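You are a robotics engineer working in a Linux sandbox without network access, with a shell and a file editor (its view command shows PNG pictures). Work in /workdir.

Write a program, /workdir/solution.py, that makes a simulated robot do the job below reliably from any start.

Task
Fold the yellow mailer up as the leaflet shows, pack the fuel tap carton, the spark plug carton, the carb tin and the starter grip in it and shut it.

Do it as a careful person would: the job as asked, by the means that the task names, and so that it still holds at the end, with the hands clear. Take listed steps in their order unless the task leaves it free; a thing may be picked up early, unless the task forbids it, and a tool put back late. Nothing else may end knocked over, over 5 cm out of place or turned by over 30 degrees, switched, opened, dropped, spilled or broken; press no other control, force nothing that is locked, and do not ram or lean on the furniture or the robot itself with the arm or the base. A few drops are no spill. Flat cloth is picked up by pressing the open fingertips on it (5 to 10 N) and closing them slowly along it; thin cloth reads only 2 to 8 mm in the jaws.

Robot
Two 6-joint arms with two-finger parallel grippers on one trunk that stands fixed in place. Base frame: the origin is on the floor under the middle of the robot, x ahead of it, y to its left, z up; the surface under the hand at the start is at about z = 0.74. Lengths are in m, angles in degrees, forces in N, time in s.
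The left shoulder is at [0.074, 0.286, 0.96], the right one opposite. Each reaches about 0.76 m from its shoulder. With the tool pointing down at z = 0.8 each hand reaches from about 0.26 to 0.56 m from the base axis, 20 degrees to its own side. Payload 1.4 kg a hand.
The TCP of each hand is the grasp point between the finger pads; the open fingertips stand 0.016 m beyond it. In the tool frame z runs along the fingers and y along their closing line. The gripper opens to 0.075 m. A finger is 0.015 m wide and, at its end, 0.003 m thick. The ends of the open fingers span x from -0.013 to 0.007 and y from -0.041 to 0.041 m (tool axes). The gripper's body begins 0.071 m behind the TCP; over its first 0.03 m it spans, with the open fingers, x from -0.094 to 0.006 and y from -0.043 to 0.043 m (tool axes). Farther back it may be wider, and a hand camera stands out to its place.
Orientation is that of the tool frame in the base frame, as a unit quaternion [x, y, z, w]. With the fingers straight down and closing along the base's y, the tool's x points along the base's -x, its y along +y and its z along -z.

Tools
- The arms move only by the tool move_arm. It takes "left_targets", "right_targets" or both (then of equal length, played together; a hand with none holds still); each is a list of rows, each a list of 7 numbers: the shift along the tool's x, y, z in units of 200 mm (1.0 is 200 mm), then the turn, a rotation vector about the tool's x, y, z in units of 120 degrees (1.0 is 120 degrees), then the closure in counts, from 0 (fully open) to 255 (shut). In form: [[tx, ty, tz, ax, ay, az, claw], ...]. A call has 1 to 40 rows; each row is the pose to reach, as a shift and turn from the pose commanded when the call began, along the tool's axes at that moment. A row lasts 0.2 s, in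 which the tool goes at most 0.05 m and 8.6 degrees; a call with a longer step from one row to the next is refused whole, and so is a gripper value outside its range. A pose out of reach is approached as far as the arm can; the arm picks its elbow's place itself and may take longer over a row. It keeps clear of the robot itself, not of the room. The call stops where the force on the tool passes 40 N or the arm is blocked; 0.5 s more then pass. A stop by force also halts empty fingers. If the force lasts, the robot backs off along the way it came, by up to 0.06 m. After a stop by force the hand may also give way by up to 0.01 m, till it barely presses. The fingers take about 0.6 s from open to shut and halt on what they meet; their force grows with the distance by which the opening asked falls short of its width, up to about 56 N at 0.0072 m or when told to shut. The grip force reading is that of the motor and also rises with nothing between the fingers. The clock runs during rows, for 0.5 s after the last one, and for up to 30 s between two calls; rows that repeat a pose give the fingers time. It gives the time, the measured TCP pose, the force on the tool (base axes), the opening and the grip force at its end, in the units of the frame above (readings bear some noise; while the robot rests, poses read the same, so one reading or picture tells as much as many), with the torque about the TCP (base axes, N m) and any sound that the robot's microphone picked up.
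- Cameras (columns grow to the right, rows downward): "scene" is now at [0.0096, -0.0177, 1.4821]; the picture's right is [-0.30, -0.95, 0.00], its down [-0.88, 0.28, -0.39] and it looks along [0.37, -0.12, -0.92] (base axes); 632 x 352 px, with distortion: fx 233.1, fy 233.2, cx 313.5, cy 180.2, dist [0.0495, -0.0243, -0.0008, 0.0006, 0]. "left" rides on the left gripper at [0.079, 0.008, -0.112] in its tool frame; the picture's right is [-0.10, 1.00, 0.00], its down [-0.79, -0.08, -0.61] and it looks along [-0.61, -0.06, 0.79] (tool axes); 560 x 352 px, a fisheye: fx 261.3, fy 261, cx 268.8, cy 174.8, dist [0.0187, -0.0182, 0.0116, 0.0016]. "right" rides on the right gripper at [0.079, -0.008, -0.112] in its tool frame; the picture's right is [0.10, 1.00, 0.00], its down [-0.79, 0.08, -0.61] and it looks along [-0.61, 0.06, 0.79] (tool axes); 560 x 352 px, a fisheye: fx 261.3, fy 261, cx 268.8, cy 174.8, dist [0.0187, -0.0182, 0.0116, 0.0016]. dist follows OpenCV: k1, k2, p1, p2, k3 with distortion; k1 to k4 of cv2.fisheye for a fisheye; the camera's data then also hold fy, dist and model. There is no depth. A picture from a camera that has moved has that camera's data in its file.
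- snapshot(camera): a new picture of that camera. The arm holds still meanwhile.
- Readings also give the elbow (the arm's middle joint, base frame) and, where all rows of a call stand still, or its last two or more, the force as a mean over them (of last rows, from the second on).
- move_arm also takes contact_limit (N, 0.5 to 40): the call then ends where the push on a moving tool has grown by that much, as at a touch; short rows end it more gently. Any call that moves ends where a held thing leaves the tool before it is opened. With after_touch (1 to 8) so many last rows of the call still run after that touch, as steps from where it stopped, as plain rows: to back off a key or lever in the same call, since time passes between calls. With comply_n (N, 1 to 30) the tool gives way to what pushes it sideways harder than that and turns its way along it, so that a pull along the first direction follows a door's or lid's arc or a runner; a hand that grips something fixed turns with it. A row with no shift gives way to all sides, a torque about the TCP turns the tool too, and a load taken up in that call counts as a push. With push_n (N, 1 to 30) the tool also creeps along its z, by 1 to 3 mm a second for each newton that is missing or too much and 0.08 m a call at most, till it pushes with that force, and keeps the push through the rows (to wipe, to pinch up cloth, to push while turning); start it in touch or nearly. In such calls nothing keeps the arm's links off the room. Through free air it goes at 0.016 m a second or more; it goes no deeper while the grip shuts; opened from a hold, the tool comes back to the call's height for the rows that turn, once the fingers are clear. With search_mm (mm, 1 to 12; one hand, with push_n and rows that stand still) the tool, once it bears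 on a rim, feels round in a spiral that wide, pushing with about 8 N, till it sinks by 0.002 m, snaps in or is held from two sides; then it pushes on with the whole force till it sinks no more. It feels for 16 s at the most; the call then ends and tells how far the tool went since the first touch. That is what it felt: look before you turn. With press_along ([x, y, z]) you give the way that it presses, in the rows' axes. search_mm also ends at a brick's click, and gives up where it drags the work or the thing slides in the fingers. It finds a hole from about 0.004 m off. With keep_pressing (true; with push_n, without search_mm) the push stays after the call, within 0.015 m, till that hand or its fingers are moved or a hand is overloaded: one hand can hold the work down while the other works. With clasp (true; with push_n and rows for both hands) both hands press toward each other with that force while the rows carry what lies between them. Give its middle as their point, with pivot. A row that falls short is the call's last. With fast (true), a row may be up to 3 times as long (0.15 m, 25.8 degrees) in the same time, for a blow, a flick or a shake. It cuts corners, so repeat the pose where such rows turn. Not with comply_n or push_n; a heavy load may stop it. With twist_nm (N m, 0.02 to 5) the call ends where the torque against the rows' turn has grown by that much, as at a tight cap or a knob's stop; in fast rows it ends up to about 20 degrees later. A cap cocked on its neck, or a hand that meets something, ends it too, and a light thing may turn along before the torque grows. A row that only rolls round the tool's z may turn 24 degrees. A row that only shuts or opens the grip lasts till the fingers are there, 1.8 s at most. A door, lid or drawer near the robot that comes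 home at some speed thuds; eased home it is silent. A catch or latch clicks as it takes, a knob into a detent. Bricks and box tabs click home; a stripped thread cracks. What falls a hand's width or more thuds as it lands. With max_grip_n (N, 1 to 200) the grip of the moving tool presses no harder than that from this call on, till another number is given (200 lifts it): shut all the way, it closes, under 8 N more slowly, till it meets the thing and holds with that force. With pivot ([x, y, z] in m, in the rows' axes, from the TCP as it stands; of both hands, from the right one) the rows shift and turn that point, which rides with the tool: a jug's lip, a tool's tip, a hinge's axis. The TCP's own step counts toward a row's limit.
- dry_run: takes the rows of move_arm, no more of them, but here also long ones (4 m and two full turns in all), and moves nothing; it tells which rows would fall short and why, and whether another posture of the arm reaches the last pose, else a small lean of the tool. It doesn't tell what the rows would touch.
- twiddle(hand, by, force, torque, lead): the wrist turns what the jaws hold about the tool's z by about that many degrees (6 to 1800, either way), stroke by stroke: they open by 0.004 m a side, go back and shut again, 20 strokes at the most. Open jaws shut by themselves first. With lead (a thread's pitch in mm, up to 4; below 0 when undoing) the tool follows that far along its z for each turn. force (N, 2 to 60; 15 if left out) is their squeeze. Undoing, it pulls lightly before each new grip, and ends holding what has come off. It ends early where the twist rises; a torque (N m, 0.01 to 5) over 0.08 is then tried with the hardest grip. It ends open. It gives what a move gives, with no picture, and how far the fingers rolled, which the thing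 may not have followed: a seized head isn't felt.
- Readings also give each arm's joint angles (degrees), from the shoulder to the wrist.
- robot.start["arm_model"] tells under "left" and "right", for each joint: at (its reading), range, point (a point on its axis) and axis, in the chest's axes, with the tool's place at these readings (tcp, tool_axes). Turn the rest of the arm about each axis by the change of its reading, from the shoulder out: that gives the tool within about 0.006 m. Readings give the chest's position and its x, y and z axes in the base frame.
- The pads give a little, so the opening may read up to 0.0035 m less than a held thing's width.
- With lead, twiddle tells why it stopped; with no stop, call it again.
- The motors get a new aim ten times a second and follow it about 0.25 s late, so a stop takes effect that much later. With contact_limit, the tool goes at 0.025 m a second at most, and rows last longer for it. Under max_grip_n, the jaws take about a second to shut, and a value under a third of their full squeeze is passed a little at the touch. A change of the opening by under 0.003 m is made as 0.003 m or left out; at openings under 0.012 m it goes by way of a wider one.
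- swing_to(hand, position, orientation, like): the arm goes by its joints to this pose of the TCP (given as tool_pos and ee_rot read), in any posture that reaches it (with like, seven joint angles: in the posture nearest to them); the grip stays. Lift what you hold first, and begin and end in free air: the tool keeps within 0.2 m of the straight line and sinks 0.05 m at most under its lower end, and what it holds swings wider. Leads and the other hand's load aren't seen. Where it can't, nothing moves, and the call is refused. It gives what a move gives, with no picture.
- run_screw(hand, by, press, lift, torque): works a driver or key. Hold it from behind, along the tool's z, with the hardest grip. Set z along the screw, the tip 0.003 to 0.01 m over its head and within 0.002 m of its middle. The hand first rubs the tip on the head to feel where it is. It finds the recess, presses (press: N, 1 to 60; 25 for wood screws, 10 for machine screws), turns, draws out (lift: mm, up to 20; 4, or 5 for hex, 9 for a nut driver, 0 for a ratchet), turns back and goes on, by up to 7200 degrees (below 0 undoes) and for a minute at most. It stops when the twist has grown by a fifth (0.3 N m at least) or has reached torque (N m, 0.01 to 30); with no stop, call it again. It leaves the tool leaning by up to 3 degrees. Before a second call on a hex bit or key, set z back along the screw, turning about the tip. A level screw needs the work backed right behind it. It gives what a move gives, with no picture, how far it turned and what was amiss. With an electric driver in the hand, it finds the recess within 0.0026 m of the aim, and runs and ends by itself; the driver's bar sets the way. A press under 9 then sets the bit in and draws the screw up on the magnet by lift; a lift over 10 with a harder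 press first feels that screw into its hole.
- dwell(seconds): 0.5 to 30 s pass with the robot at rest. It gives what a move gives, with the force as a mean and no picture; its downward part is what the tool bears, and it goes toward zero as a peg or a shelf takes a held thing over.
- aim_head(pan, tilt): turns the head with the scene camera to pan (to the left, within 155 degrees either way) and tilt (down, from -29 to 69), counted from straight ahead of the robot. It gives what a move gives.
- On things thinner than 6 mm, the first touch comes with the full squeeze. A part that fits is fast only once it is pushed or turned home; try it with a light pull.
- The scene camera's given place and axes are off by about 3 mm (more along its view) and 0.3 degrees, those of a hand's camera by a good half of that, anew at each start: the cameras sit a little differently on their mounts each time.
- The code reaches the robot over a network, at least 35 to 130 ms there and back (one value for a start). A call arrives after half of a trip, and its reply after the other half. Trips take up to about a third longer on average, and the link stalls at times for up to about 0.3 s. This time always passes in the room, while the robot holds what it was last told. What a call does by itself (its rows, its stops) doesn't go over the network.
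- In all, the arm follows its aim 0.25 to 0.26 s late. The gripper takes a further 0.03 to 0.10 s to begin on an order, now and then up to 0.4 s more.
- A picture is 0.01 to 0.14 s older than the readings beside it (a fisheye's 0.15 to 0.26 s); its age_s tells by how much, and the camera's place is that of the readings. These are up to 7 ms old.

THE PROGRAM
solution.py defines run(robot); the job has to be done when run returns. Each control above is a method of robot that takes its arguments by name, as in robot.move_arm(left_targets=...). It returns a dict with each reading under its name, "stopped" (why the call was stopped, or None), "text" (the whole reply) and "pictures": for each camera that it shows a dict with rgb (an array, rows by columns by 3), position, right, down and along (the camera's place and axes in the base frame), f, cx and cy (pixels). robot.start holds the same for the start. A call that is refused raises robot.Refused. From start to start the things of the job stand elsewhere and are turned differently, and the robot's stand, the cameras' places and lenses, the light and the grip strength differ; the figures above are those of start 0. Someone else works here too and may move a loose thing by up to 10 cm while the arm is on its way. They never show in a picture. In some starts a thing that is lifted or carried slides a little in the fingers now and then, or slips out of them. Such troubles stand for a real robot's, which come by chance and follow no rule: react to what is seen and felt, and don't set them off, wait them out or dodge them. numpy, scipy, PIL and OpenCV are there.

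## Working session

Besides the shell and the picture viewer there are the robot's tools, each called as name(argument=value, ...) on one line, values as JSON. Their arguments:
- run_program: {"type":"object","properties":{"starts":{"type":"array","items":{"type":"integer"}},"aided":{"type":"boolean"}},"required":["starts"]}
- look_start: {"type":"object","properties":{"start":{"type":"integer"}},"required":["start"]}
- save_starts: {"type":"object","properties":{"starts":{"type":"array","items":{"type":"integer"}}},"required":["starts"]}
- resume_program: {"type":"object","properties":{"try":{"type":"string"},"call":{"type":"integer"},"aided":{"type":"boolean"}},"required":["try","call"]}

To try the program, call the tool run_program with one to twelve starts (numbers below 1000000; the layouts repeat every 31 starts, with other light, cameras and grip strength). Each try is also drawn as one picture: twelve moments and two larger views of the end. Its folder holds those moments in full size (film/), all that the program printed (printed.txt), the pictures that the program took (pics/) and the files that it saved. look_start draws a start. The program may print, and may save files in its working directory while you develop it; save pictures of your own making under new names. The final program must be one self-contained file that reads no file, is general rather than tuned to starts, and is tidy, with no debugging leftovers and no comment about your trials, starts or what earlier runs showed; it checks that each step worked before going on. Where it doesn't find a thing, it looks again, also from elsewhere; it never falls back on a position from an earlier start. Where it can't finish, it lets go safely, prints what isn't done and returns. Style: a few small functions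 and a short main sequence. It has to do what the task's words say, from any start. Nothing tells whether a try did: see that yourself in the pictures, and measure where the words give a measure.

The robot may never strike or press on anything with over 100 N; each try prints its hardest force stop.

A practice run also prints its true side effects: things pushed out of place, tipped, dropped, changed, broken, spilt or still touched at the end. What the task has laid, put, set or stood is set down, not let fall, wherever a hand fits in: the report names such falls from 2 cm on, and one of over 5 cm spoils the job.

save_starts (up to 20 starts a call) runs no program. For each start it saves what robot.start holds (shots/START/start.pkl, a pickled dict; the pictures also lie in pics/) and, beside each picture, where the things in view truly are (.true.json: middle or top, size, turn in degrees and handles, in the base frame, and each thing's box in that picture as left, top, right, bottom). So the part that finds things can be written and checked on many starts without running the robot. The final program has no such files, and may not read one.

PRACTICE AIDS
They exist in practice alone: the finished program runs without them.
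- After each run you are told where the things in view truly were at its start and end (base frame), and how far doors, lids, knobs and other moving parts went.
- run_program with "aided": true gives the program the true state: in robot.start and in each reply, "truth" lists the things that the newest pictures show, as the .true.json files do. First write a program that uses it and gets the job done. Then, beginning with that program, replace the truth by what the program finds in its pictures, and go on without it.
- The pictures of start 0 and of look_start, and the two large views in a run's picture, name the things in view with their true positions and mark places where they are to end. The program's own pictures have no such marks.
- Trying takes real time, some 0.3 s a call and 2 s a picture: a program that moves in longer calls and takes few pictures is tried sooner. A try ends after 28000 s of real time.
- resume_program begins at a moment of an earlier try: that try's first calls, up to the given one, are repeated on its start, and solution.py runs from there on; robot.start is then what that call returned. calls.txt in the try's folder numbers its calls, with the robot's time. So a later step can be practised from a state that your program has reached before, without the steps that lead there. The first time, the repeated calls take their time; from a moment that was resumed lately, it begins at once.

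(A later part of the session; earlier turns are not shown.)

```bash
cd /workdir; cat s/g_flat.py; cat s/z_dev.py; cat m.py mk.sh fin.sh
```

```text
# ---- The flat blank, its front and back walls ----

TOUR = [tip(330, -160, 120), tip(310, -210, 100, 0, 12, 50), tip(370, -190, 100, 0, 0, 58), tip(370, -210, 140, 55, 15, 22),
        tip(370, -220, 110, 90, 28, -5), tip(420, -230, 160, 90, 18, -25), tip(330, -200, 110, 90, 0, 5),
        tip(390, -230, 130, 40, 28, 10), tip(340, -150, 120, -20, 15, 25)]


def table_edge(view):
    """How near to the robot the table is plainly seen."""
    strip = grid(270, 0, 260, 500, 3)
    light = np.median(top_view(view, [view.red * view.warm], strip)[0], axis=1)
    return strip[light < light[-10:].mean() - 0.4, 0, 0].max(initial=180)


def leaflet_map(views):
    """The part of the far side of the table that shows as wood or card in none of these scene pictures."""
    lights = [top_view(view, [view.red * view.warm], GRID)[0] for view in views]
    bare = np.any([light > np.percentile(light, 75) - 0.6 for light in lights], axis=0)
    blobs, _ = ndimage.label(~bare & (GRID[..., 0] > 480))
    return ndimage.binary_fill_holes(np.isin(blobs, np.setdiff1d(blobs[-1], 0)))


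def survey(rig):
    """Looks at the flat blank from many postures, which calibrates the arms, and finds the items and the leaflet."""
    rig.eye = Tracker(rig.arms.values())
    rig.travel(BOTH, ASIDE, base=TABLE)
    rig.call('aim_head', pan=0, tilt=62)
    rig.eye.find(rig.pictures('scene')['scene'])
    views = []
    for point in [ASIDE] + TOUR:
        rig.travel(BOTH, point, base=TABLE)
        pictures = rig.pictures('scene', 'left', 'right')
        rig.eye.calibrate(pictures)
        rig.confirm(pictures)
        views.append(pictures)
    rig.box, rig.edge = rig.eye.box, min(table_edge(views[0]['scene']), rig.eye.mailer()[0][:, 0].min() + 40)
    rig.room = 3 * ndimage.distance_transform_edt(~leaflet_map([each['scene'] for each in views]))
    for item in ITEMS:
        fit, rig.places[item] = spot(item, [view for each in views for view in each.values()], GRID)
        if fit < 0.1:
            search(rig, item)


def clear_table(rig):
    """Moves aside each item that lies where the folding needs room."""
    for item in sorted(ITEMS, key=lambda item: -abs(rig.places[item][1, 3])):
        if in_the_way(rig, item):
            put_aside(rig, item)
    finish(rig, {})


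def between(a, b, share):
    """A place of the mailer on the way from one to another."""
    middle = shift(90)
    return nudge(a @ middle, share * gap(a @ middle, b @ middle)) @ inv(middle)


def drag(rig, goal, spots, **tilt):
    """Presses a fingertip of each hand on the card at these spots of the mailer and slides it to the goal."""
    def point(side, share, z, push=0, pull=0):
        x, y, _ = apply(between(rig.box, goal, share), spots[side])
        way = unit(apply(goal, spots[side]) - apply(rig.box, spots[side])) * [1, -side, 0]
        return tip(x, -side * y, z, force=push * (pull * way - EZ), **tilt)

    rig.move({side: [point(side, 0, 60)] for side in BOTH}, 30, TABLE, straight=False)
    rig.move({side: [point(side, 0, 12), point(side, 0, 3), point(side, 0, 3, 8.5)] for side in BOTH}, 5, TABLE)
    rig.move({side: [point(side, share, 3, 8.5, 0.45) for share in np.linspace(0, 1, 5)] for side in BOTH}, 6, TABLE)
    rig.move({side: [point(side, 1, 3, 4), point(side, 1, 3), point(side, 1, 60)] for side in BOTH}, 6, TABLE)
    rig.box = goal


def awkwardness(rig, goal):
    """How badly the flat blank would lie there for raising the back wall, and how near it would come to the leaflet."""
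    yaw = place_of(goal)[2]
    rims = np.vstack(RIMS)[::3]
    gaps = [rig.clearance(apply(between(rig.box, goal, share), rims)).min() for share in np.linspace(0, 1, 5)]
    ahead = apply(goal, (-82, 20, 0))[0] - max(262, rig.edge + 30)
    return (abs(ahead) / (4 if ahead < 0 else 15) + abs(apply(goal, (90, 0, 0))[1]) / 50 + abs(yaw) / 6
            + max(0, 20 - gaps[-1]) / 2 + max(0, min(15, gaps[0]) - min(gaps)) / 2)


def better_places(rig):
    """Clearly better places for the flat blank that one drag can reach, the best first."""
    now = place_of(rig.box)[2]
    yaws = {np.clip(yaw, now - most, now + most) for yaw in (0, 8, 16) for most in (20, 35)}
    goals = [on_table(x, y, yaw) @ shift(-90) for x in range(405, 496, 10) for y in range(0, 121, 20) for yaw in yaws]
    costs = np.array([awkwardness(rig, goal) for goal in goals])
    return [goals[i] for i in np.argsort(costs)[:(costs < awkwardness(rig, rig.box) - 2).sum()]]


FLAPS = np.array([(x, side * y, 0) for x, y in ((-98, 40), (-98, 132), (0, 200), (0, 135), (98, 132), (205, 122), (286, 40)) for side in BOTH])


def drag_spot(rig, side, goal):
    """The flap farthest to a hand's side on which it can go along to the goal, if there is one."""
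    x, y, _ = apply(between(rig.box, goal, 0.5), FLAPS).T
    for flap in FLAPS[np.argsort(abs(x - 370) - side * y)[:5]]:
        ends = [apply(at, flap) for at in (rig.box, goal)]
        if all(end[0] > rig.edge + 20 and fits(rig, side, tip(end[0], -side * end[1], 3, pitch=5, lean=10), TABLE) for end in ends):
            return flap


def square_up(rig):
    """Slides and turns the flat blank until its lid points away from the robot."""
    for _ in range(7):
        for goal in better_places(rig)[:30]:
            spots = {side: drag_spot(rig, side, goal) for side in BOTH}
            if all(at is not None for at in spots.values()):
                drag(rig, goal, spots, pitch=5, lean=10)
                finish(rig, {})
                break
        else:
            return


def hold_down(rig, x, y, force, **tilt):
    """Presses the right hand's fingertips on the card: at this spot, or as much farther out as the robot's body asks."""
    def point(out, z, push=0):
        return tip(x + out, y, z, force=-push * EZ, **tilt)

    out = next((out for out in (0, 6, 12, 18) if rig.can_go(RIGHT, point(out, 70), point(out - 3, 2, force), base=rig.box)), 0)
    rig.travel(RIGHT, point(out, 70))
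    rig.go(RIGHT, point(out, 12), point(out, 2), point(out, 2, force), pace=5)


def moment(angle, rest=0):
    """The torque (N mm) that holds the front or back wall at this angle, when it would spring back to rest."""
    def fresh(angle):
        return 210 * np.interp(angle, (0, 20, 55, 180), (0, 1.4, 2.1, 2.4))

    return fresh(angle) if rest < 1 else np.clip(fresh(rest / 0.6) * (angle - rest) / (rest / 0.6 - rest), 0, fresh(angle))


def finish(rig, expected):
    """Takes the hands away from the mailer and looks at it."""
    rig.park()
    rig.look(expected)


def bend_ear(rig):
    """Curls up the left back ear by its edge, so that a finger can get under the blank."""
    def edge(y, z, force=(0, 0, 0)):
        return tip(92, y, z, lean=15, opening=30, finger=-1, force=force)

    def bent(angle):
        cos, sin, lifting = np.cos(np.radians(angle)), np.sin(np.radians(angle)), min(1, angle / 15)
        return edge(-104.9 - 60 * cos, 1.5 + 60 * sin, (0, 4.5 * cos + lifting * sin, lifting * cos - 4.5 * sin))

    hold_down(rig, 50, 45, 16, lean=28, pitch=18, yaw=-20)
    rig.travel(LEFT, edge(-178, 40))
    rig.go(LEFT, edge(-178, 10))
    rig.go(LEFT, edge(-176, 1, (0, 0, -4)), edge(-176, 1, (0, 4, -4)), edge(-161, 1, (0, 4, -4)), edge(-165, 1, (0, 4.5, -2)),
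           *map(bent, (10, 20, 30, 42)), pace=3)
    rig.wait(2)
    rig.go(LEFT, moved(bent(42)), edge(-190, 45))
    rig.lift(RIGHT)
    finish(rig, {('back ear', LEFT): 14})
    if rig.angles['back ear', LEFT] < 5:
        raise Trouble('the ear has not curled up')


def wedge(x, y, z, force=(0, 0, 0), opening=55):
    """One finger laid low, to go under the card."""
    return tip(x, y, z, pitch=12, lean=55, opening=opening, finger=-1, force=force)


def start_front(rig):
    """Creases the front wall: holds it down and lifts the rest of the blank."""
    def lifting(angle, share=1):
        pose = turn(-EY, angle, (-66.5, 0, 1.5))
        return wedge(*apply(pose, (112, -112, 2)), pose[:3, 2] * share * (moment(angle) / 178 + 0.6))

    def holding(angle, force):
        return tip(*apply(panel_poses({'front': angle})['front'], (-82, 20, 2 + angle / 12)), 90, 10, -8, force=-force * EZ)

    hold_down(rig, -82, 20, 18, yaw=90, pitch=10, lean=-8)
    rig.travel(LEFT, wedge(112, -180, 40))
    rig.go(LEFT, wedge(112, -180, 12))
    rig.go(LEFT, wedge(112, -175, 3), wedge(112, -114, 3), pace=4)
    rig.go(LEFT, *map(lifting, range(10, 71, 10)))
    rig.wait(12)
    rig.move({LEFT: [lifting(55, 0.6), lifting(40, 0.3), lifting(28, 0.2), lifting(14, 0.2), lifting(0, 0)],
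              RIGHT: [holding(0, 12), holding(0, 5), holding(10, 5), holding(22, 5), holding(34, 5)]})
    rig.go(LEFT, wedge(112, -180, 5), wedge(112, -195, 40))
    rig.lift(RIGHT)
    finish(rig, {'front': 33, ('back ear', LEFT): 17})


def start_back(rig):
    """Creases the back wall from underneath."""
    def under(angle, y=-95, rest=0, push=2, opening=55):
        pose = panel_poses({'back': angle})['back']
        return wedge(*apply(pose, (118, y, 1)), pose[:3, :3] @ (0, push, moment(angle, rest) / 51.5), opening)

    hold_down(rig, 50, 45, 16, lean=28, pitch=18, yaw=-20)
    rig.travel(LEFT, wedge(118, -182, 40))
    rig.go(LEFT, wedge(118, -182, 12))
    rig.go(LEFT, wedge(118, -178, 4), wedge(118, -130, 3), wedge(118, -105, 4, (0, 2, 0)), wedge(118, -95, 5, (0, 4, 0)),
           *map(under, (15, 30, 45, 62)), pace=4)
    rig.wait(2)
    rig.go(LEFT, under(30, -100, 30, 0, 68), under(22, -185, 30, 0, 75), moved(under(22, -200, opening=75), z=30), pace=6)
    rig.lift(RIGHT)
    finish(rig, {'back': 30, 'lid': 0, ('back ear', LEFT): 17})


def behind_lid(angle, radius, y, rest, pull=0, lean=62, pitch=-9):
    """The fingertips behind the lid, pushing it and the back wall to this angle."""
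    torque = moment(angle, rest)
    at = apply(panel_poses({'back': angle, 'lid': torque * (1 - 63 / radius) / 15})['lid'], (66.5 + radius, y, -4))
    out = unit((at - (66.5, 0, 0)) * (1, 0, 1))
    return tip(*at, pitch=pitch, lean=lean, force=np.cross(out, EY) * torque / radius - out * pull)


def raise_back(rig):
    """Pushes the back wall past upright by the lid."""
    rest = rig.angles['back']
    hold_down(rig, -18, 25, 18, yaw=90, lean=-24, pitch=22)
    rig.travel(LEFT, behind_lid(rest - 10, 110, -185, rest))
    rig.go(LEFT, behind_lid(rest - 10, 110, -122, rest), behind_lid(rest, 110, -115, rest))
    for angle, radius, y, pull in ((35, 110, -104, 0), (50, 108, -95, 1), (65, 100, -85, 2.5), (80, 95, -75, 3),
                                   (95, 90, -70, 3), (108, 88, -70, 2)):
        if angle > rest:
            rig.go(LEFT, behind_lid(angle, radius, y, rest, pull))
    rig.follow(LEFT, *[rig.aim(LEFT)] * 2)
    rig.wait(10)
    rig.go(LEFT, behind_lid(92, 90, -70, 64), behind_lid(76, 95, -80, 64), behind_lid(54, 110, -95, 64), behind_lid(50, 110, -190, 64))
    rig.lift(RIGHT, 70)
    finish(rig, {'back': 62, 'lid': 2})


def overbend_back(rig):
    """Bends the back wall far enough over that it springs back to upright."""
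    now, rest = rig.angles['back'], max(58, rig.angles['back'])
    rig.travel(RIGHT, tip(0, -210, 120, lean=22))
    hold_down(rig, 20, -183, 20, lean=22)
    rig.travel(LEFT, behind_lid(now - 12, 125, -195, rest, 0, 66, -8))
    rig.go(LEFT, behind_lid(now - 10, 135, -70, rest, 0, 66, -8), behind_lid(rest, 135, -65, rest, 0, 66, -8))
    for angle, radius, y, pull, lean in ((80, 135, -60, 0.5, 66), (92, 125, -50, 1.5, 66), (104, 112, -40, 2.5, 62), (116, 100, -30, 3.5, 56),
                                         (128, 90, -15, 4, 45), (138, 82, -5, 3.5, 38), (146, 78, 0, 2, 33)):
        if angle > rest:
            rig.go(LEFT, behind_lid(angle, radius, y, rest, pull, lean, -8), pace=6)
    rig.wait(30)
    rig.go(LEFT, *[behind_lid(angle, radius, y, 90, 0, lean, -8) for angle, radius, y, lean in (
        (135, 86, -5, 40), (120, 100, -25, 54), (105, 115, -40, 62), (90, 130, -65, 66), (75, 130, -90, 66), (70, 130, -190, 66))])
    rig.lift(RIGHT, 60)
    finish(rig, {'back': 86, 'lid': 2})


def work_place(rig):
    """Where the mailer is to stand for the rest of the job: straight ahead, or as far to the left and as near as the leaflet asks."""
    places = [on_table(x, y) for x in (418, 402) for y in range(0, 71, 10)]
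    return max(places, key=lambda at: min(45, rig.clearance(apply(at, [(130, -100, 0), (130, -200, 0), (85, -290, 0)])).min()))


def off(rig, goal):
    """Whether the mailer stands noticeably off this place."""
    miss = place_of(inv(goal) @ rig.box)
    return abs(miss[0]) > 10 or abs(miss[1]) > 15 or abs(miss[2]) > 4


def slide_to(rig, goal):
    """Slides the mailer by its two flat side walls."""
    for _ in range(3):
        if off(rig, goal):
            rig.travel(BOTH, tip(-20, -230, 110, lean=15))
            drag(rig, goal, {side: (0, side * 195, 0) for side in BOTH}, lean=15)
            rig.travel(BOTH, tip(-30, -220, 130, lean=25))
            finish(rig, {})


def slide_to_work_place(rig):
    if not rig.holder:
        slide_to(rig, work_place(rig))


def draw_near(rig):
    """Slides the mailer towards the robot, so that a hand can get behind the lid."""
    x, y, yaw = place_of(rig.box)
    slide_to(rig, on_table(max(318, rig.edge + 45), y, yaw))


import pickle,glob,os,time
_LOG=open('log.txt','w')
def log(*a): _LOG.write(' '.join(map(str,a))+'\n'); _LOG.flush()
np.set_printoptions(precision=1,suppress=True,linewidth=200)
TN={'front wall':'front','back wall':'back','lid':'lid','tuck flap':'tuck'}
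for _n,_s in SIDE.items():
    for _a,_b in (('front ear','front ear'),('back ear','back ear'),('outer wall','outer'),('wall top','top'),('inner wall','inner'),('lid wing','wing')): TN[_n+' '+_a]=(_b,_s)
def sh(n): return n if isinstance(n,str) else 'LR'[n[1]<0]+{'front ear':'Fe','back ear':'Be'}.get(n[0],n[0][0])
def I(v): return '['+' '.join(str(int(round(x))) for x in v)+']'
def apart(a, b): return (np.linalg.norm(a[:, None, :3] - b[:, :3], axis=2) - a[:, 3:] - b[:, 3]).min()
class Count:
    def __init__(s,r,n=0): s.r=r; s.n=n; s.start=r.start; s.Refused=r.Refused; s.t=0; s.truth={}; s.keep=[]
    def __getattr__(s,k):
        def f(**kw):
            s.n+=1
            try: r=getattr(s.r,k)(**kw)
            except s.Refused as e: log('   REFUSED',k,str(e)[:150]); raise
            if k=='swing_to': log('  . swing',s.n,round(r['time']-s.t,1),r['stopped'] or '')
            s.t=r.get('time',s.t); s.last=r
            if k=='snapshot':
                for t in r.get('truth',()): s.truth[t['name']]=t
            for l in r.get('text','').split('\n'):
                if any(w in l for w in ('click','thud','crack','out of reach','as far as','left the tool')): log('   TEXT',s.n,l[-110:])
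            return r
        return f
def true_state(truth):
    T={t['name'][14:]:t for t in truth if t['name'].startswith('yellow mailer')}
    ang={TN[n]:t['now'] for n,t in T.items() if n in TN}
    def incl(n):
        a=np.array(T[n]['axis']); a*=np.sign(a[2]) or 1; r=np.degrees(np.arctan2(a[2],np.hypot(*a[:2])*np.sign(a[0]))); return 0 if r>178 else r
    if '' in T and T['']['tilt']<3:
        for n in T:
            if 'back ear' in n and 'back' not in ang: ang['back']=incl(n)
            if 'front ear' in n and 'front' not in ang: ang['front']=180-incl(n) if incl(n)>1 else 0
        for n in T:
            if 'wing' in n and 'back' in ang and 'lid' not in ang: ang['lid']=incl(n)-ang['back']
    box=None
    if '' in T: t=T['']; box=on_table(1000*t['centre'][0],1000*t['centre'][1],t['yaw']+90)
    return box,ang,T
PICS=[]; FROM=''
class DevRig(Rig):
    gauge=None; said={}; verbose=True
    def move(s,ways,pace=8,base=None,straight=True,**kw):
        try: Rig.move(s,ways,pace,base,straight,**kw)
        except Trouble as e:
            log('STOP',s.robot.n,str(e)[:300],*[(I(s.where(k)),round(s.arms[k].width,1)) for k in ways]); raise
        if straight and s.verbose:
            for side,w in ways.items():
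                a=s.arms[side]; T=s.place(side,w[-1],base).pose; m=[1,-side,1]
                log('  .',s.robot.n,'LR'[side<0],I(w[-1].pose[:3,3]),'e',I((a.tips(a.q)-T)[:3,3]@s.box[:3,:3]*m),'w',round(a.width))
    def play(s,rows,**kw):
        near=np.array([999.,999,999])
        for row in rows[::2]+rows[-1:]:
            O=[a.outline(a.nominal(row.get(k,a.aim)[0]),row.get(k,a.aim)[2]) for k,a in s.arms.items()]; B=np.vstack(O)
            near=np.minimum(near,(apart(*O),off_stand(B),999 if s.room is None else (s.clearance(B)-B[:,3]).min()))
        if near.min()<8: log('   near',s.robot.n,I(near))
        return Rig.play(s,rows,**kw)
    def pictures(s,*cams):
        s.robot.truth={}; V=Rig.pictures(s,*cams); s.V=V; return V
    def look(s,expected=(),**k):
        before=(s.eye.state.copy(),s.box)
        try: Rig.look(s,expected,**k)
        finally: s.report(expected,before)
    def confirm(s,V):
        m=s.eye.misfit(V)
        if s.room is None and m>0.04: log(f' survey mis{m:.2f}')
        Rig.confirm(s,V)
    def report(s,expected=(),before=None):
        box,ang,T=true_state(s.robot.truth.values()); o=''
        if box is not None:
            if s.gauge is None: s.gauge=s.box@inv(box); log('gauge',place_of(s.box)-place_of(box))
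            o='err'+I(place_of(inv(s.gauge@box)@s.box))+(f" tilt{T['']['tilt']}" if T['']['tilt']>1 else '')
        w=[f"{sh(n)}={a:.0f}"+(f"/{ang[n]:.0f}" if n in ang else '') for n,a in s.angles.items() if n in dict(expected) or abs(a-ang.get(n,a))>5 or abs(s.said.get(n,0)-ang.get(n,a))>3]
        s.said={n:ang.get(n,a) for n,a in s.angles.items()}
        log(f' look{len(PICS)} c{s.robot.n}',I(place_of(s.box)),o,f'mis{s.eye.misfit(s.V):.2f}',*w)
        PICS.append(dict(pics={n:pack_pic(v.picture) for n,v in s.V.items()},poses={n:v.pose for n,v in s.V.items()},truth=list(s.robot.truth.values()),q={k:a.q for k,a in s.arms.items()},before=before,expected=dict(expected),state=s.eye.state.copy()))
    def peek(s,*cams):
        s.pictures(*cams); box,ang,T=true_state(s.robot.truth.values())
        log(' peek c%d'%s.robot.n,'' if box is None else 'box'+I(place_of(inv(s.box)@s.gauge@box))+f" tilt{T['']['tilt']}",*[f'{sh(n)}={a:.0f}' for n,a in ang.items() if abs(a-s.said.get(n,0))>1.2]); s.said.update(ang)
def pack_pic(p): return {**p,'rgb':cv2.imencode('.png',p['rgb'])[1]}
_spot=spot
def spot(item,views,points):
    f,p=_spot(item,views,points); t=RIG.robot.truth.get(item.name); o=''
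    if t and p is not None:
        e=place_of(inv((RIG.gauge if RIG.gauge is not None else np.eye(4))@on_table(1000*t['centre'][0],1000*t['centre'][1],t['yaw']))@p); e[2]=(e[2]+90)%180-90; o='err'+I(e)
    log(' spot',RIG.robot.n,item.name[:5],f'{f:.2f}','' if p is None else I(place_of(p)),o); return f,p
_cg=choose_grasp
def choose_grasp(rig,item):
    r=_cg(rig,item)
    if r[1][1:]!=(15,0) or r[1][0]%180 and item is not TIN: log(' grasp',r)
    return r
def dump(rig):
    d={k:v for k,v in rig.__dict__.items() if k not in('robot','arms','V','eye','places')}
    return pickle.loads(pickle.dumps(dict(t=rig.robot.t,n=rig.robot.n,rig=d,places={i.name:p for i,p in rig.places.items()},state=rig.eye.state,cov=rig.eye.cov,arms={k:a.__dict__ for k,a in rig.arms.items()})))
def load(S,cls):
    rig=cls.__new__(cls); rig.__dict__.update(S['rig']); rig.arms={}
    if 'known' not in S['rig']: rig.known={**chain(1,90,82,97),**chain(-1,90,82,97),'front':89,'back':90,**{(e,k):90 for e in ('front ear','back ear') for k in BOTH}} if S['stage']>13 else {}
    if 'worked' not in S['rig']:
        rig.worked={n for n,a in rig.angles.items() if a>10}; rig.load=None
        if S['stage']>13: S['stage']+=1
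    for k,d in S['arms'].items(): rig.arms[k]=a=Arm.__new__(Arm); a.__dict__.update(d)
    rig.eye=Tracker(rig.arms.values()); rig.eye.state[:]=S['state']; rig.eye.cov=S['cov']; rig.places={i:S['places'][i.name] for i in ITEMS if i.name in S['places']}
    return rig
def dev_run(robot,stages):
    global RIG
    if 'arm_model' in robot.start and robot.start['time']<0.01: rig=DevRig(Count(robot)); first=0
    else:
        S=min([s for f in sorted(glob.glob('/workdir/runs/%s*/st.pkl'%FROM))[::-1] for s in pickle.load(open(f,'rb'))],key=lambda s:abs(s['t']-robot.start['time'])); log('resume dt',S['t']-robot.start['time'])
        rig=load(S,DevRig); rig.robot=Count(robot,S['n']); first=S['stage']
    RIG=rig; states=[]
    try:
        for i,(goal,check,actions) in list(enumerate(stages))[first:]:
            def chk(rig):
                ok=check(rig)
                if not ok: log(' CHECK FAILED')
                return ok
            if not carry_out(rig,chk,actions): raise Trouble(goal)
            rig.wait()
            log(f'== {i} {goal} c{rig.robot.n} t{rig.robot.t:.0f}')
            states.append(dict(dump(rig),stage=i+1))
    except Trouble as e: log('TROUBLE',e); rig.robot.snapshot(camera='scene')
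    except Exception:
        import traceback; log('TROUBLE CRASH'); log(traceback.format_exc()[-700:])
    finally:
        pickle.dump(states,open('st.pkl','wb')); pickle.dump(PICS,open('pics.pkl','wb'))
def print(*a): log(' SAY',*a)
_survey=survey
def survey2(rig): _survey(rig); rig.report(); log('edge',round(rig.edge),'work',I(place_of(work_place(rig))))
STEPS[0]=step('survey',STEPS[0][1],survey2)
_wait=Rig.wait
def wait(s,seconds=0.5):
    _wait(s,seconds)
    if seconds>=2: s.peek('scene','left','right'); log('   L',I(s.where(LEFT)),'R',I(s.where(RIGHT)))
DevRig.wait=wait
def run(robot): dev_run(robot,STEPS[:3])
cat s/[a-y]_*.py s/z_dev.py m.py > solution.py; python3 -m py_compile solution.py
cat /workdir/s/[a-y]_*.py > /workdir/solution.py; python3 -c "import sys; sys.path.insert(0,'/workdir'); import solution" && wc -l /workdir/solution.py
```

```bash
cd /workdir; cat s/h_walls.py s/i_shut.py
```

```text
# ---- The ears and the side walls ----

def on_front(angle, opening=0, lean=None, above=0, press=0):
    """The jaws round the front wall at this angle."""
    at = apply(panel_poses({'front': angle})['front'], (-100.5, -70, 3))
    return tip(*at + above * EZ, 90, 28, angle - 90 if lean is None else lean, opening, -1, -press * EZ)


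def let_go_of_front(rig):
    side, rig.holder = rig.holder, None
    if side:
        loose = moved(rig.aim(side), opening=36)
        rig.go(side, loose, loose)
        rig.go(side, moved(loose, 0, -10, 55), pace=10)
        rig.park(side)


def hold_front(rig, side):
    """Pinches the front wall, stands it upright and holds the mailer down by it."""
    if rig.holder == side:
        return
    if rig.holder:
        point = tip(-67.5, -70, 35, yaw=90, pitch=28, opening=36)
        rig.travel(side, moved(point, -15, -60, 90), moved(point, 0, -10, 55))
        rig.go(side, point, moved(point, opening=0), moved(point, opening=0), max_grip_n=200)
        rig.move({side: [on_front(93, press=10)], -side: [moved(rig.aim(-side), opening=36)]}, 4)
        let_go_of_front(rig)
    else:
        angle = rig.angles['front']
        lean, opening, end = max(angle - 90, -25), np.interp(angle, (30, 60), (32, 40)), max(angle, 65)
        point = on_front(angle, opening, lean, 4)
        rig.travel(side, moved(point, -25, -60, 90), moved(point, -20, 0, 42))
        rig.go(side, point, pace=5)
        rig.go(side, on_front(angle, opening / 2 + 3, lean, 3), on_front((angle + end) / 2, opening / 3, lean, press=2),
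               *[on_front(end, 0, lean, press=4)] * 2, pace=4, max_grip_n=200)
        rig.go(side, on_front(93, press=10), pace=4)
    rig.holder = side
    if rig.arms[side].width < 1.5:
        raise Trouble('the front wall is not in the jaws')
    rig.look()


def on_ear(rig, name, angle, x, rest=0, **hand):
    """The fingertips on the outside of an ear at this angle."""
    pose = panel_poses({'front': 90, 'back': rig.angles['back'], (name, RIGHT): angle})[name, RIGHT]
    return tip(*apply(pose, (x, -150.9, -3)), force=pose[:3, 2] * np.clip((angle - rest) / 25, 0, 2), **hand)


def fold_back_ear(rig, side):
    """Pushes a back ear round until it springs back to square."""
    def push(angle, rest=0):
        return on_ear(rig, 'back ear', angle, 103, rest,
                      pitch=np.interp(angle, (60, 90), (38, 52)), lean=np.interp(angle, (60, 120), (56, 0)))

    hold_front(rig, -side)
    rig.travel(side, moved(push(-30), -40, -80, 50), moved(push(-30), 0, -60, 20))
    rig.go(side, push(-30), *map(push, range(-10, 156, 15)))
    rig.wait(15)
    rig.go(side, *[push(angle, 100) for angle in range(135, 50, -20)], pace=10)
    rig.go(side, moved(push(55), -40, -50, 60), pace=15)
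    rig.park(side)
    rig.look({('back ear', side): 90, 'back': rig.angles['back'] - 4})


def fold_front_ear(rig, side):
    """Pushes a front ear round and squeezes it against its wall, so that it springs back to square."""
    def push(angle, opening=72, rest=0):
        return on_ear(rig, 'front ear', angle, -97, rest, yaw=90, pitch=40, opening=opening, finger=-1)

    hold_front(rig, -side)
    rig.travel(side, moved(push(-25), 0, -30, 80))
    rig.go(side, push(-25), *map(push, range(0, 121, 15)), push(140, 50), push(160, 24))
    rig.wait(10)
    rig.go(side, push(140, 50, 100), *[push(angle, rest=100) for angle in range(115, 50, -20)], pace=10)
    rig.go(side, moved(push(55), 0, -40, 70), pace=15)
    rig.park(side)
    rig.look({('front ear', side): 90})


def chain(side, outer, top, inner):
    """The angles of a side wall's three creases."""
    return {('outer', side): outer, ('top', side): top, ('inner', side): inner}


def on_chain(outer, top, inner, push=0, opening=0, lean=55, radius=37, depth=3):
    """A fingertip behind a side wall's end. With no opening given, the other finger stays outside the outer wall."""
    pose = panel_poses(chain(RIGHT, outer, top, inner))['inner', RIGHT]
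    at, force = apply(pose, (-8, -178.1 - radius, -depth)), pose[:3, 2] * push
    if opening is None:
        opening, force = (at[1] + 110) / np.cos(np.radians(lean)), (0, 2.5, -push)
    return tip(*at, pitch=25, lean=lean, opening=opening, finger=1, force=force)


def raise_chain(rig, side, lifted, lowered):
    """Gets under a flat side wall while the other hand lifts the mailer, swings it upright and lets it spring back."""
    def under(y, z=3):
        return tip(-35, y, z, pitch=15, lean=55)

    rig.travel(side, under(-270, 70))
    rig.go(-side, lifted, pace=4)
    rig.go(side, under(-262, 8), under(-258), under(-224), pace=5)
    rig.move({side: [on_chain(16, 0, 0, 0.5), on_chain(22, 3, 3, 1.5)], -side: lowered}, 5)
    rig.look(chain(side, 22, 3, 3))
    if rig.angles['outer', side] < 10:
        raise Trouble('the finger is not under the side wall')
    rig.go(side, *[on_chain(angle, bend, bend, push)
                   for angle, bend, push in ((30, 7, 2), (45, 9, 2.4), (60, 10, 2.7), (75, 10, 3), (90, 11, 3.2))])
    rig.go(side, on_chain(70, 6, 6, 1), on_chain(50, 4, 4), on_chain(36, 4, 4), moved(on_chain(36, 4, 4), 0, -30, 60), pace=10)
    rig.park(side)


def on_wall(opening=0, z=28, press=0, roll=0):
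    """The jaws round a rolled side wall."""
    point = tip(-8, -105, z, pitch=25, opening=opening, force=-press * EZ)
    return point._replace(pose=turn(EX, roll, (0, -110, 0)) @ point.pose)


def roll_chain(rig, side):
    """Stands a raised side wall upright, then rolls it over the ears and down between the jaws."""
    def lean_front(angle):
        if rig.holder:
            rig.go(rig.holder, on_front(angle, press=10), pace=4)

    rig.travel(side, moved(on_chain(32, 4, 4), 0, -40, 40))
    rig.go(side, on_chain(32, 4, 4), on_chain(48, 5, 5, 0.5), on_chain(62, 8, 8, 1.5, 70), on_chain(75, 10, 10, 2.5, 70))
    lead = rig.follow(side, on_chain(90, 12, 12, 3.3, 70), on_chain(90, 30, 15, 4, 70, 47), on_chain(90, 45, 15, 4, 70, 39), gain=0.7)
    lean_front(86)
    lead = rig.follow(side, on_chain(90, 60, 15, 4, 64, 30, 39), on_chain(90, 75, 15, 3.5, None, 20, 42),
                      on_chain(90, 88, 15, 3.5, None, 17, 44), gain=0.7, lead=lead)
    lean_front(90)
    rig.follow(side, *[on_chain(90, 88, inner, push, None, lean, 44, 1)
                       for inner, push, lean in ((22, 4, 16), (34, 5, 12), (47, 6, 8), (62, 7, 4), (77, 8, 0))], gain=0.7, lead=lead)


def seat_wall(rig, side):
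    """Squeezes a rolled wall flat, then strokes it downwards until both of its tabs have clicked into their slots."""
    before = rig.clicks
    for grip, lean in ((10, -7), (12, -10), (15, -12), (20, -7)):
        rig.go(side, tip(-8, -104, 20, 0, 25, -4, 22, force=-2 * EZ), *[tip(-8, -106, 21, 0, 25, lean, 0)] * 2, pace=3, max_grip_n=45)
        if rig.arms[side].width < 16:
            rig.go(side, on_wall(0, 22), on_wall(0, 22), max_grip_n=grip)
            rig.go(side, on_wall(0, 20, 1.4 * grip), on_wall(0, 14, 1.4 * grip), on_wall(0, 16), pace=4)
        if rig.clicks >= before + 2:
            break
        rig.go(side, on_wall(24, 20))
    if rig.arms[side].width > 28:
        raise Trouble('the side wall has jammed')
    rig.go(side, on_wall(30, 16), on_wall(30, 100))


def inspect_wall(rig, side):
    """A wall that stays upright once it is let go has latched, and fixes the creases that it encloses."""
    finish(rig, {**chain(side, 90, 82, 97), 'front': 89, 'back': 90})
    if rig.angles['outer', side] > 80:
        rig.known.update({**chain(side, 90, 82, 97), ('front ear', side): 90, ('back ear', side): 90, 'front': 89, 'back': 90})
        rig.look()


def raise_right_wall(rig):
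    hold_front(rig, LEFT)
    held = rig.aim(LEFT)
    raise_chain(rig, RIGHT, moved(held, z=28), [moved(held, z=5), held])
    rig.look({**chain(RIGHT, 48, 5, 5), 'back': rig.angles['back'] - 5})


def nudge_back(rig):
    """Brings the back wall upright again by a touch on the lid's wing."""
    def touch(x, y=-135):
        return tip(x, y, 122, yaw=45, lean=30, pitch=48)

    rig.travel(RIGHT, touch(110, -230), touch(128, -185))
    rig.go(RIGHT, touch(128), touch(95), touch(76), pace=5)
    rig.wait(3)
    rig.go(RIGHT, touch(95), touch(100, -190), pace=6)


def roll_right_wall(rig):
    hold_front(rig, LEFT)
    nudge_back(rig)
    roll_chain(rig, RIGHT)
    seat_wall(rig, RIGHT)
    let_go_of_front(rig)
    inspect_wall(rig, RIGHT)


def hold_wall(rig, side):
    rig.travel(side, on_wall(30, 100))
    rig.go(side, on_wall(30), on_wall(), on_wall(press=6), max_grip_n=20)


def let_go_of_wall(rig, side):
    rig.go(side, on_wall(), on_wall(30), on_wall(30, 100))


def lean_lid_back(rig):
    """Bends the lid back a little, so that its wing is clear of the left wall."""
    def push(angle, force=0):
        return tip(*apply(panel_poses({'back': 90, 'lid': angle})['lid'], (215, -40, 4)), yaw=25, pitch=45,
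                   force=(force, 0, force * np.sin(np.radians(angle))))

    hold_wall(rig, RIGHT)
    rig.travel(LEFT, push(20))
    rig.go(LEFT, push(0), push(-15, 2), push(-36, 3.5))
    rig.wait(2)
    rig.go(LEFT, push(-15), push(10), pace=10)
    let_go_of_wall(rig, RIGHT)
    finish(rig, {'lid': -8})


def raise_left_wall(rig):
    hold_wall(rig, RIGHT)
    raise_chain(rig, LEFT, on_wall(roll=6), [on_wall(roll=1), on_wall(press=8)])
    let_go_of_wall(rig, RIGHT)
    finish(rig, chain(LEFT, 48, 5, 5))


def roll_left_wall(rig):
    hold_wall(rig, RIGHT)
    roll_chain(rig, LEFT)
    seat_wall(rig, LEFT)
    let_go_of_wall(rig, RIGHT)
    inspect_wall(rig, LEFT)


def carry_to_work_place(rig):
    """Moves the made-up mailer by its two side walls."""
    if not off(rig, work_place(rig) @ shift(-5)):
        return
    rig.travel(BOTH, on_wall(30, 100))
    rig.go(BOTH, on_wall(30), on_wall(), on_wall(), on_wall(z=31), max_grip_n=20)
    rig.box = work_place(rig) @ shift(-5)
    rig.go(BOTH, on_wall(z=31), on_wall(press=2), pace=5)
    let_go_of_wall(rig, BOTH)
    finish(rig, {})


# ---- Packing and shutting ----

def packed(rig, item):
    return (np.abs(place_of(inv(rig.box) @ rig.places[item])[:2]) < (60, 90)).all()


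def pack(rig, item):
    """Sets an item down in its place in the mailer; if it should be in there already, makes sure of that."""
    if packed(rig, item):
        return search(rig, item)
    _, (_, pitch, lean) = choose_grasp(rig, item)
    if lean or pitch not in (0, 15):
        put_aside(rig, item)
    side, point = pick(rig, item)
    x, y, tilt, yaw = item.slot
    heading = -side * np.degrees(np.arctan2(-point.pose[1, 0], -point.pose[0, 0]))
    slot = rig.box @ shift(x, y, 3) @ turn(EY, tilt) @ turn(EZ, -side * yaw - heading)
    beside = rig.box @ shift(-30 - x, side * 200 - y) @ inv(rig.box) @ slot
    rig.travel(side, moved(point, z=42), base=beside)
    if not holds(rig, side, item):
        lost(rig, item)
    rig.go(side, moved(point, z=76), base=beside, pace=15)
    rig.go(side, moved(point, z=76), base=slot, pace=15)
    set_down(rig, side, item, point, slot)
    find_again(rig, side, item)
    finish(rig, {})


def panel(name, angles):
    """The pose of a panel of the lid, once the walls stand."""
    return panel_poses({'back': 88, **angles})[name]


def pinch(name, angles, point, slant, opening=0, back=0, force=(0, 0, 0)):
    """The jaws round a panel of the lid, coming from its side at this slant."""
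    ahead = np.array([-np.cos(np.radians(slant)), np.sin(np.radians(slant)), 0])
    pose = panel(name, angles) @ frame(np.c_[np.cross(EZ, ahead), EZ, ahead], (*point, 1.5)) @ shift(z=-back)
    return Tip(pose, opening, np.array(force, float))


def crease_tuck(rig):
    """Pinches the tuck flap from both sides and bends it forward."""
    def hold(angle, lid, opening=0, back=0, press=0):
        return pinch('tuck', {'lid': lid, 'tuck': angle}, (290, -66), 77, opening, back, -press * EZ)

    lid, tuck = rig.angles['lid'], rig.angles['tuck']
    rig.travel(BOTH, hold(tuck, lid, 50, 50))
    rig.go(BOTH, hold(tuck, lid, 50), hold(tuck, lid), hold(tuck, lid), max_grip_n=20)
    rig.go(BOTH, *[hold(angle, -14, press=min(5, angle / 8)) for angle in (20, 40, 60, 80, 96) if angle > tuck], pace=5)
    rig.wait(10)
    rig.go(BOTH, hold(80, -12, press=3), hold(58, -10), hold(58, -10, 40), hold(58, -10, 40, 50))
    finish(rig, {'tuck': 54, 'lid': lid})


def crease_wings(rig):
    """Pinches a wing with each hand and bends both forward."""
    def hold(angle, opening=0, back=0):
        return pinch(('wing', RIGHT), {'lid': rig.angles['lid'], ('wing', RIGHT): angle}, (205, -124), 75, opening, back)

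    rig.travel(BOTH, hold(20, 64, 65))
    rig.go(BOTH, hold(20, 64), hold(20), hold(20), max_grip_n=20)
    rig.go(BOTH, *map(hold, (40, 60, 80, 94)))
    rig.wait(5)
    rig.go(BOTH, hold(75), hold(52), hold(52, 30), hold(52, 30, 60))
    finish(rig, {('wing', side): 53 for side in BOTH})


def flatten_wing(rig, side):
    """Squeezes a wing flat against the lid, so that it springs back to square."""
    def hold(opening, press=0):
        return tip(-25, -105, 36, pitch=35, opening=opening, force=-press * EZ)

    def straddle(y, front, opening, push=0):
        pose = pinch('lid', {'lid': rig.angles['lid']}, (203, y), 80).pose @ shift(0, front)
        return Tip(turn(EZ, -18, pose[:3, 3]) @ pose @ shift(0, -opening / 2), opening, push * EY)

    rig.travel(-side, moved(hold(30), -40, 0, 70))
    rig.go(-side, hold(30), hold(0), hold(0, 10), max_grip_n=20)
    rig.look()
    rig.travel(side, straddle(-165, 32, 50))
    rig.go(side, straddle(-125, 32, 50), straddle(-110, 32, 50, 0.5), straddle(-97, 32, 50, 2.5), straddle(-66, 32, 45, 2.5),
           straddle(-64, 7, 18), pace=5)
    rig.wait(4)
    rig.go(side, straddle(-66, 28, 45), straddle(-140, 28, 50), pace=5)
    rig.go(-side, hold(0), hold(30), moved(hold(30), -40, 0, 70))
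    finish(rig, {('wing', side): 97, 'lid': rig.angles['lid']})


def on_lid(lid, tuck, lean=None, force=(0, 0, 0), radius=38, above=0, behind=0):
    """The front finger on the tuck flap. With no lean given, the other finger is on the lid, or so far behind it."""
    angles = {'lid': lid, 'tuck': tuck}
    front = apply(panel('tuck', angles), (259.5 + radius, 38, 0))
    span = apply(panel('lid', angles), (221.5, 38, -behind)) - front
    opening = 68
    if lean is None:
        lean, opening = -np.degrees(np.arctan2(span[2], span[0])), min(74, np.linalg.norm(span))
    return tip(*front + above * EZ, 90, 28, lean, opening, 1, force)


def on_top(lid, lean=-6, opening=70, press=0, above=0):
    """The rear finger on the lid."""
    return tip(*apply(panel('lid', {'lid': lid}), (221.5, 38, 0)) + above * EZ, 90, 28, lean, opening, -1, -press * EZ)


def steer_tuck(rig):
    """Lowers the lid by its tuck flap and, with the other hand behind the mailer, steers the flap behind the front wall."""
    def backstop(x, y, z, press=0):
        return tip(x, y, z, yaw=6, lean=55, force=-press * EZ)

    lid, tuck = rig.angles['lid'], rig.angles['tuck']
    rig.travel(RIGHT, moved(on_lid(lid, tuck, -28, radius=30), -30, -60, 50), on_lid(lid, tuck, -28, radius=30, above=22))
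    rig.go(RIGHT, on_lid(lid, tuck, -28, radius=30, above=4))
    for angle, bend, lean, radius in ((10, 58, -22, 30), (25, 62, -12, 33), (32, 63, -7, 35), (39, 64, -2, 36), (46, 64, None, 38)):
        if angle > min(lid, 45):
            rig.go(RIGHT, on_lid(angle, bend, lean, -1.8 * EZ, radius, 1), pace=5)
            if rig.where(RIGHT)[2] > rig.aim(RIGHT).pose[2, 3] + 16:
                raise Trouble('the lid does not come down')
    rig.travel(LEFT, backstop(80, -150, 70))
    rig.go(LEFT, backstop(84, -100, 15), backstop(78, -40, 10), backstop(74, -40, 1), backstop(74, -40, 1, 10), pace=6)
    rig.go(RIGHT, *[on_lid(lid, tuck, force=(push, 0, -press), behind=behind) for lid, tuck, push, press, behind in (
        (48, 80, 1.5, 1, 12), (50, 95, 3, 1, 14), (52, 110, 3.5, 1, 8), (52, 120, 2.5, 1, 0), (54, 126, 1, 2, 0),
        (63, 124, 0.3, 2.5, 0), (70, 122, 0.3, 2.5, 0))], pace=4)
    rig.go(RIGHT, on_top(74, -22, 50, 4), on_top(78, -12, 66, 5), on_top(84, press=6), pace=4)
    rig.go(LEFT, backstop(74, -40, 1), backstop(84, -60, 12), backstop(84, -170, 70))


def shut(rig):
    """Gets the tuck flap in, presses the lid home and looks at the mailer from its sides."""
    lid = rig.angles['lid']
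    if lid < 62:
        steer_tuck(rig)
    else:
        rig.travel(RIGHT, on_top(lid, above=60))
        rig.go(RIGHT, on_top(lid), pace=5)
    rig.go(RIGHT, on_top(90, press=8), on_top(91, press=14), pace=4)
    rig.wait(30)
    rig.go(RIGHT, on_top(90), on_top(90, above=70))
    rig.park()
    rig.travel(BOTH, tip(15, -155, 185, yaw=88, pitch=40))
    rig.look({'lid': 85}, hidden={'tuck': 94, ('wing', LEFT): 92, ('wing', RIGHT): 92})
    if rig.angles['lid'] < 62:
        finish(rig, {'lid': rig.angles['lid'], 'tuck': 65})
```

```bash
cd /workdir; ls runs | tail -20; cat ls.sh lv.sh lp.sh; for d in runs/090*; do echo $d; cat $d/log.txt | tail -60 | cut -c1-160; done | head -150
```

```text
088_start63
088_start65
088_start66
088_start67
088_start79
088_start86
088_start87
089_start2015
089_start2019
089_start2022
089_start2023
089_start2028
089_start2031
089_start2032
089_start2039
089_start2040
089_start2041
089_start2045
090_start2023
090_start2039
# ls.sh RUNPREFIX: only the troubles of each run
for d in $(ls -d /workdir/runs/$1*); do echo "## $(basename $d): $(awk '/^== /{s=$2+1; t=$NF} /SAY|FAILED|TROUBLE|REFUSED|thud|crack|as far as|Error/{printf "[%d]%s |",s,substr($0,1,110)} END{print " last",s-1,t}' $d/log.txt | tr -s ' ' | cut -c1-${2:-700})"; done
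# lv.sh RUN STEP [maxchars]: all log lines of that step
sed -n "/^== $(($2-1)) /,/^== $2 /p" $(ls -d /workdir/runs/$1 /workdir/runs/$1* 2>/dev/null|sort|head -1)/log.txt | sed 's/; the commanded pose is now the measured one//; s/(the readings are from after the stop)//; s/array//; s/^  \. //; s/ e \[/e[/' | grep -v '^==' | tr -s ' ' | tr '\n' '|' | cut -c1-${3:-3000}; echo
# lp.sh RUN [max]: the whole log in compact form
tr -s ' ' < $(ls -d /workdir/runs/$1*|tail -1)/log.txt | grep -v "${3:-zzzz}" | sed 's/^ \. //; s/ e \[/e[/; s/; the commanded pose is now the measured one//; s/ tilt0//; s/peek c[0-9]* /P /' | tr '\n' '|' | cut -c1-${2:-6000}; echo
runs/090_start2023
  . 83 R [2 0 5] e [-1 -2 3] w 47
  . 84 R [2 0 5] e [0 -1 2] w 59
  . 85 R [2 0 100] e [-1 2 -3] w 59
 spot 87 carb  0.87 [450 -456 0] err[1 3 40]
 spot 90 spark 0.82 [429 271 51] err[-4 0 2]
  . 92 L [2 0 5] e [1 1 2] w 56
  . 94 L [2 0 5] e [0 0 1] w 24
  . 95 L [2 0 40] e [-2 -3 -4] w 24
  . 97 L [2 0 19] e [-1 -1 1] w 24
  . 98 L [2 0 5] e [0 -1 3] w 24
  . 99 L [2 0 5] e [0 -1 3] w 36
  . 100 L [2 0 100] e [-2 0 -1] w 36
 spot 102 spark 0.83 [335 455 180] err[-2 1 -1]
 grasp (1, (0, -15, 0))
 spot 105 start 0.85 [234 222 -27] err[2 1 2]
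 grasp (1, (0, -15, 0))
  . 107 L [-2 0 5] e [0 0 2] w 72
  . 109 L [-2 0 5] e [-1 0 1] w 40
  . 110 L [-2 0 40] e [0 -1 -2] w 39
  . 112 L [-2 0 19] e [0 0 2] w 39
  . 113 L [-2 0 5] e [0 0 2] w 39
  . 114 L [-2 0 5] e [-1 -1 0] w 51
  . 115 L [-2 0 100] e [-1 -2 -3] w 51
 spot 117 start 0.85 [452 455 -51] err[1 0 -1]
 look1 c122 [307 -50 36] err[0 0 0] mis0.01
== 1 make room c123 t143
  . 125 L [309 -114 3] e [1 -2 -1] w 0
  . 125 R [424 -212 3] e [-1 -1 -2] w 0
  . 126 L [441 -132 3] e [-2 -6 -2] w 0
  . 126 R [349 -202 3] e [-10 3 -2] w 0
  . 127 L [441 -132 60] e [-2 -3 -3] w 0
  . 127 R [349 -202 60] e [-2 0 -2] w 0
 look2 c132 [326 -12 7] err[0 0 0] mis0.01
  . 135 L [301 -186 3] e [0 -2 -1] w 0
  . 135 R [351 -211 3] e [0 -2 -2] w 0
  . 136 L [345 -200 3] e [-3 -4 -1] w 0
  . 136 R [345 -200 3] e [-1 0 -1] w 0
  . 137 L [345 -200 60] e [-2 -2 -2] w 0
  . 137 R [345 -200 60] e [-1 -1 -2] w 0
 look3 c142 [338 -3 2] err[0 0 0] mis0.01
  . 145 R [50 45 2] e [-2 -2 -2] w 0
  . 147 L [92 -164 14] e [1 0 3] w 30
  . 148 L [92 -135 46] e [-2 -2 -5] w 30
 peek c153 box[0 0 0] tilt0 LBe=37
   L [90 -137 40] R [48 43 0]
  . 154 L [92 -176 49] e [0 -1 -3] w 30
  . 155 R [50 45 82] e [-1 0 -3] w 0
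 look4 c160 [339 -2 2] err[0 0 0] mis0.01 LBe=16/17
  . 163 R [-82 20 2] e [-1 0 -1] w 0
  . 165 L [112 -164 35] e [0 -3 1] w 55
  . 166 L [112 -98 26] e [1 -3 1] w 55
  . 167 L [-6 -96 192] e [0 -4 -2] w 55
 peek c172 box[-39 0 0] tilt66 front=65 LBe=63 Lw=-4 lid=-4
   L [-6 -100 190] R [-83 20 1]
  . 173 L [112 -96 25] e [-1 -2 0] w 55
  . 173 R [-77 20 13] e [-2 -1 -5] w 0
  . 174 L [112 -179 63] e [-2 0 -4] w 55
  . 175 R [-77 20 93] e [0 -1 -3] w 0
 look5 c180 [339 -5 1] err[-1 0 0] mis0.01 front=28/27 LBe=40/38 Lw=-0
== 2 crease the front wall c181 t278
runs/090_start2039
  . 119 L [326 -192 3] e [-1 -2 -2] w 0
  . 119 R [339 -208 3] e [-2 -2 -1] w 0
  . 120 L [345 -200 3] e [-1 -3 -2] w 0
  . 120 R [345 -200 3] e [-2 0 -1] w 0
  . 121 L [345 -200 60] e [-1 0 -2] w 0
  . 121 R [345 -200 60] e [-3 0 -3] w 0
 look3 c126 [342 -2 1] err[0 0 0] mis0.01
  . 129 R [50 45 2] e [-2 -2 1] w 0
  . 131 L [92 -164 14] e [2 0 3] w 30
  . 132 L [92 -135 46] e [0 15 -3] w 30
 peek c137 box[0 0 0] tilt0 LBe=6
   L [92 -120 42] R [47 43 2]
  . 138 L [92 -176 49] e [-2 0 -3] w 30
  . 139 R [50 45 82] e [-1 0 -2] w 0
 look4 c144 [342 -2 0] err[-1 1 0] mis0.02 LBe=5/6
 SAY the ear has not curled up
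  . 145 L [0 -297 229] e [-1 0 -3] w 0
  . 146 R [-5 -298 229] e [0 0 -3] w 0
 look5 c151 [342 -2 0] err[-1 1 0] mis0.02 LBe=5/6
  . 154 R [50 45 2] e [-3 -2 0] w 0
  . 156 L [92 -164 14] e [0 0 3] w 30
  . 157 L [92 -135 46] e [-1 6 -5] w 30
 peek c162 box[1 -1 0] tilt0 LBe=47
   L [91 -129 40] R [47 43 2]
  . 163 L [92 -176 49] e [-1 0 -2] w 30
  . 164 R [50 45 82] e [0 1 -2] w 0
 look6 c169 [343 -1 0] err[-1 0 0] mis0.01 LBe=22/24
  . 172 R [-82 20 2] e [-3 0 1] w 0
  . 174 L [112 -164 35] e [1 -1 1] w 55
  . 175 L [112 -98 26] e [0 -2 0] w 55
  . 176 L [-6 -96 192] e [-8 -1 0] w 55
 peek c181 box[2 0 0] tilt1 back=-2 LBe=37
   L [-15 -96 192] R [-84 20 3]
  . 182 L [112 -96 25] e [-2 2 6] w 55
  . 182 R [-77 20 13] e [-5 1 -7] w 0
  . 183 L [112 -179 63] e [-2 1 -2] w 55
  . 184 R [-77 20 93] e [-2 0 -4] w 0
 look7 c189 [345 0 2] err[-1 0 0] mis0.02 front=9/10 LBe=16/17
 CHECK FAILED
  . 192 R [50 45 2] e [-3 -3 0] w 0
  . 194 L [92 -164 14] e [1 -1 3] w 30
  . 195 L [92 -135 46] e [-1 15 -3] w 30
 peek c200 box[1 0 0] tilt0 LBe=57
   L [91 -120 42] R [47 42 2]
  . 201 L [92 -176 49] e [1 1 -2] w 30
  . 202 R [50 45 82] e [-1 -1 -5] w 0
 look8 c207 [345 0 2] err[0 0 0] mis0.02 LBe=26/26
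  . 210 R [-82 20 2] e [-2 0 1] w 0
  . 212 L [112 -164 35] e [0 -1 3] w 55
  . 213 L [112 -98 26] e [1 -3 2] w 55
  . 214 L [-6 -96 192] e [-12 1 2] w 55
 peek c219 box[0 0 0] tilt0 front=0 LBe=38
   L [-19 -94 195] R [-84 20 3]
  . 220 L [112 -96 25] e [-1 1 6] w 55
  . 220 R [-77 20 13] e [-5 0 -7] w 0
  . 221 L [112 -179 63] e [-3 0 -3] w 55
  . 222 R [-77 20 93] e [0 -1 -3] w 0
 look9 c227 [346 2 3] err[0 -1 1] mis0.02 front=9/10 LBe=16/17
 CHECK FAILED
TROUBLE crease the front wall
```

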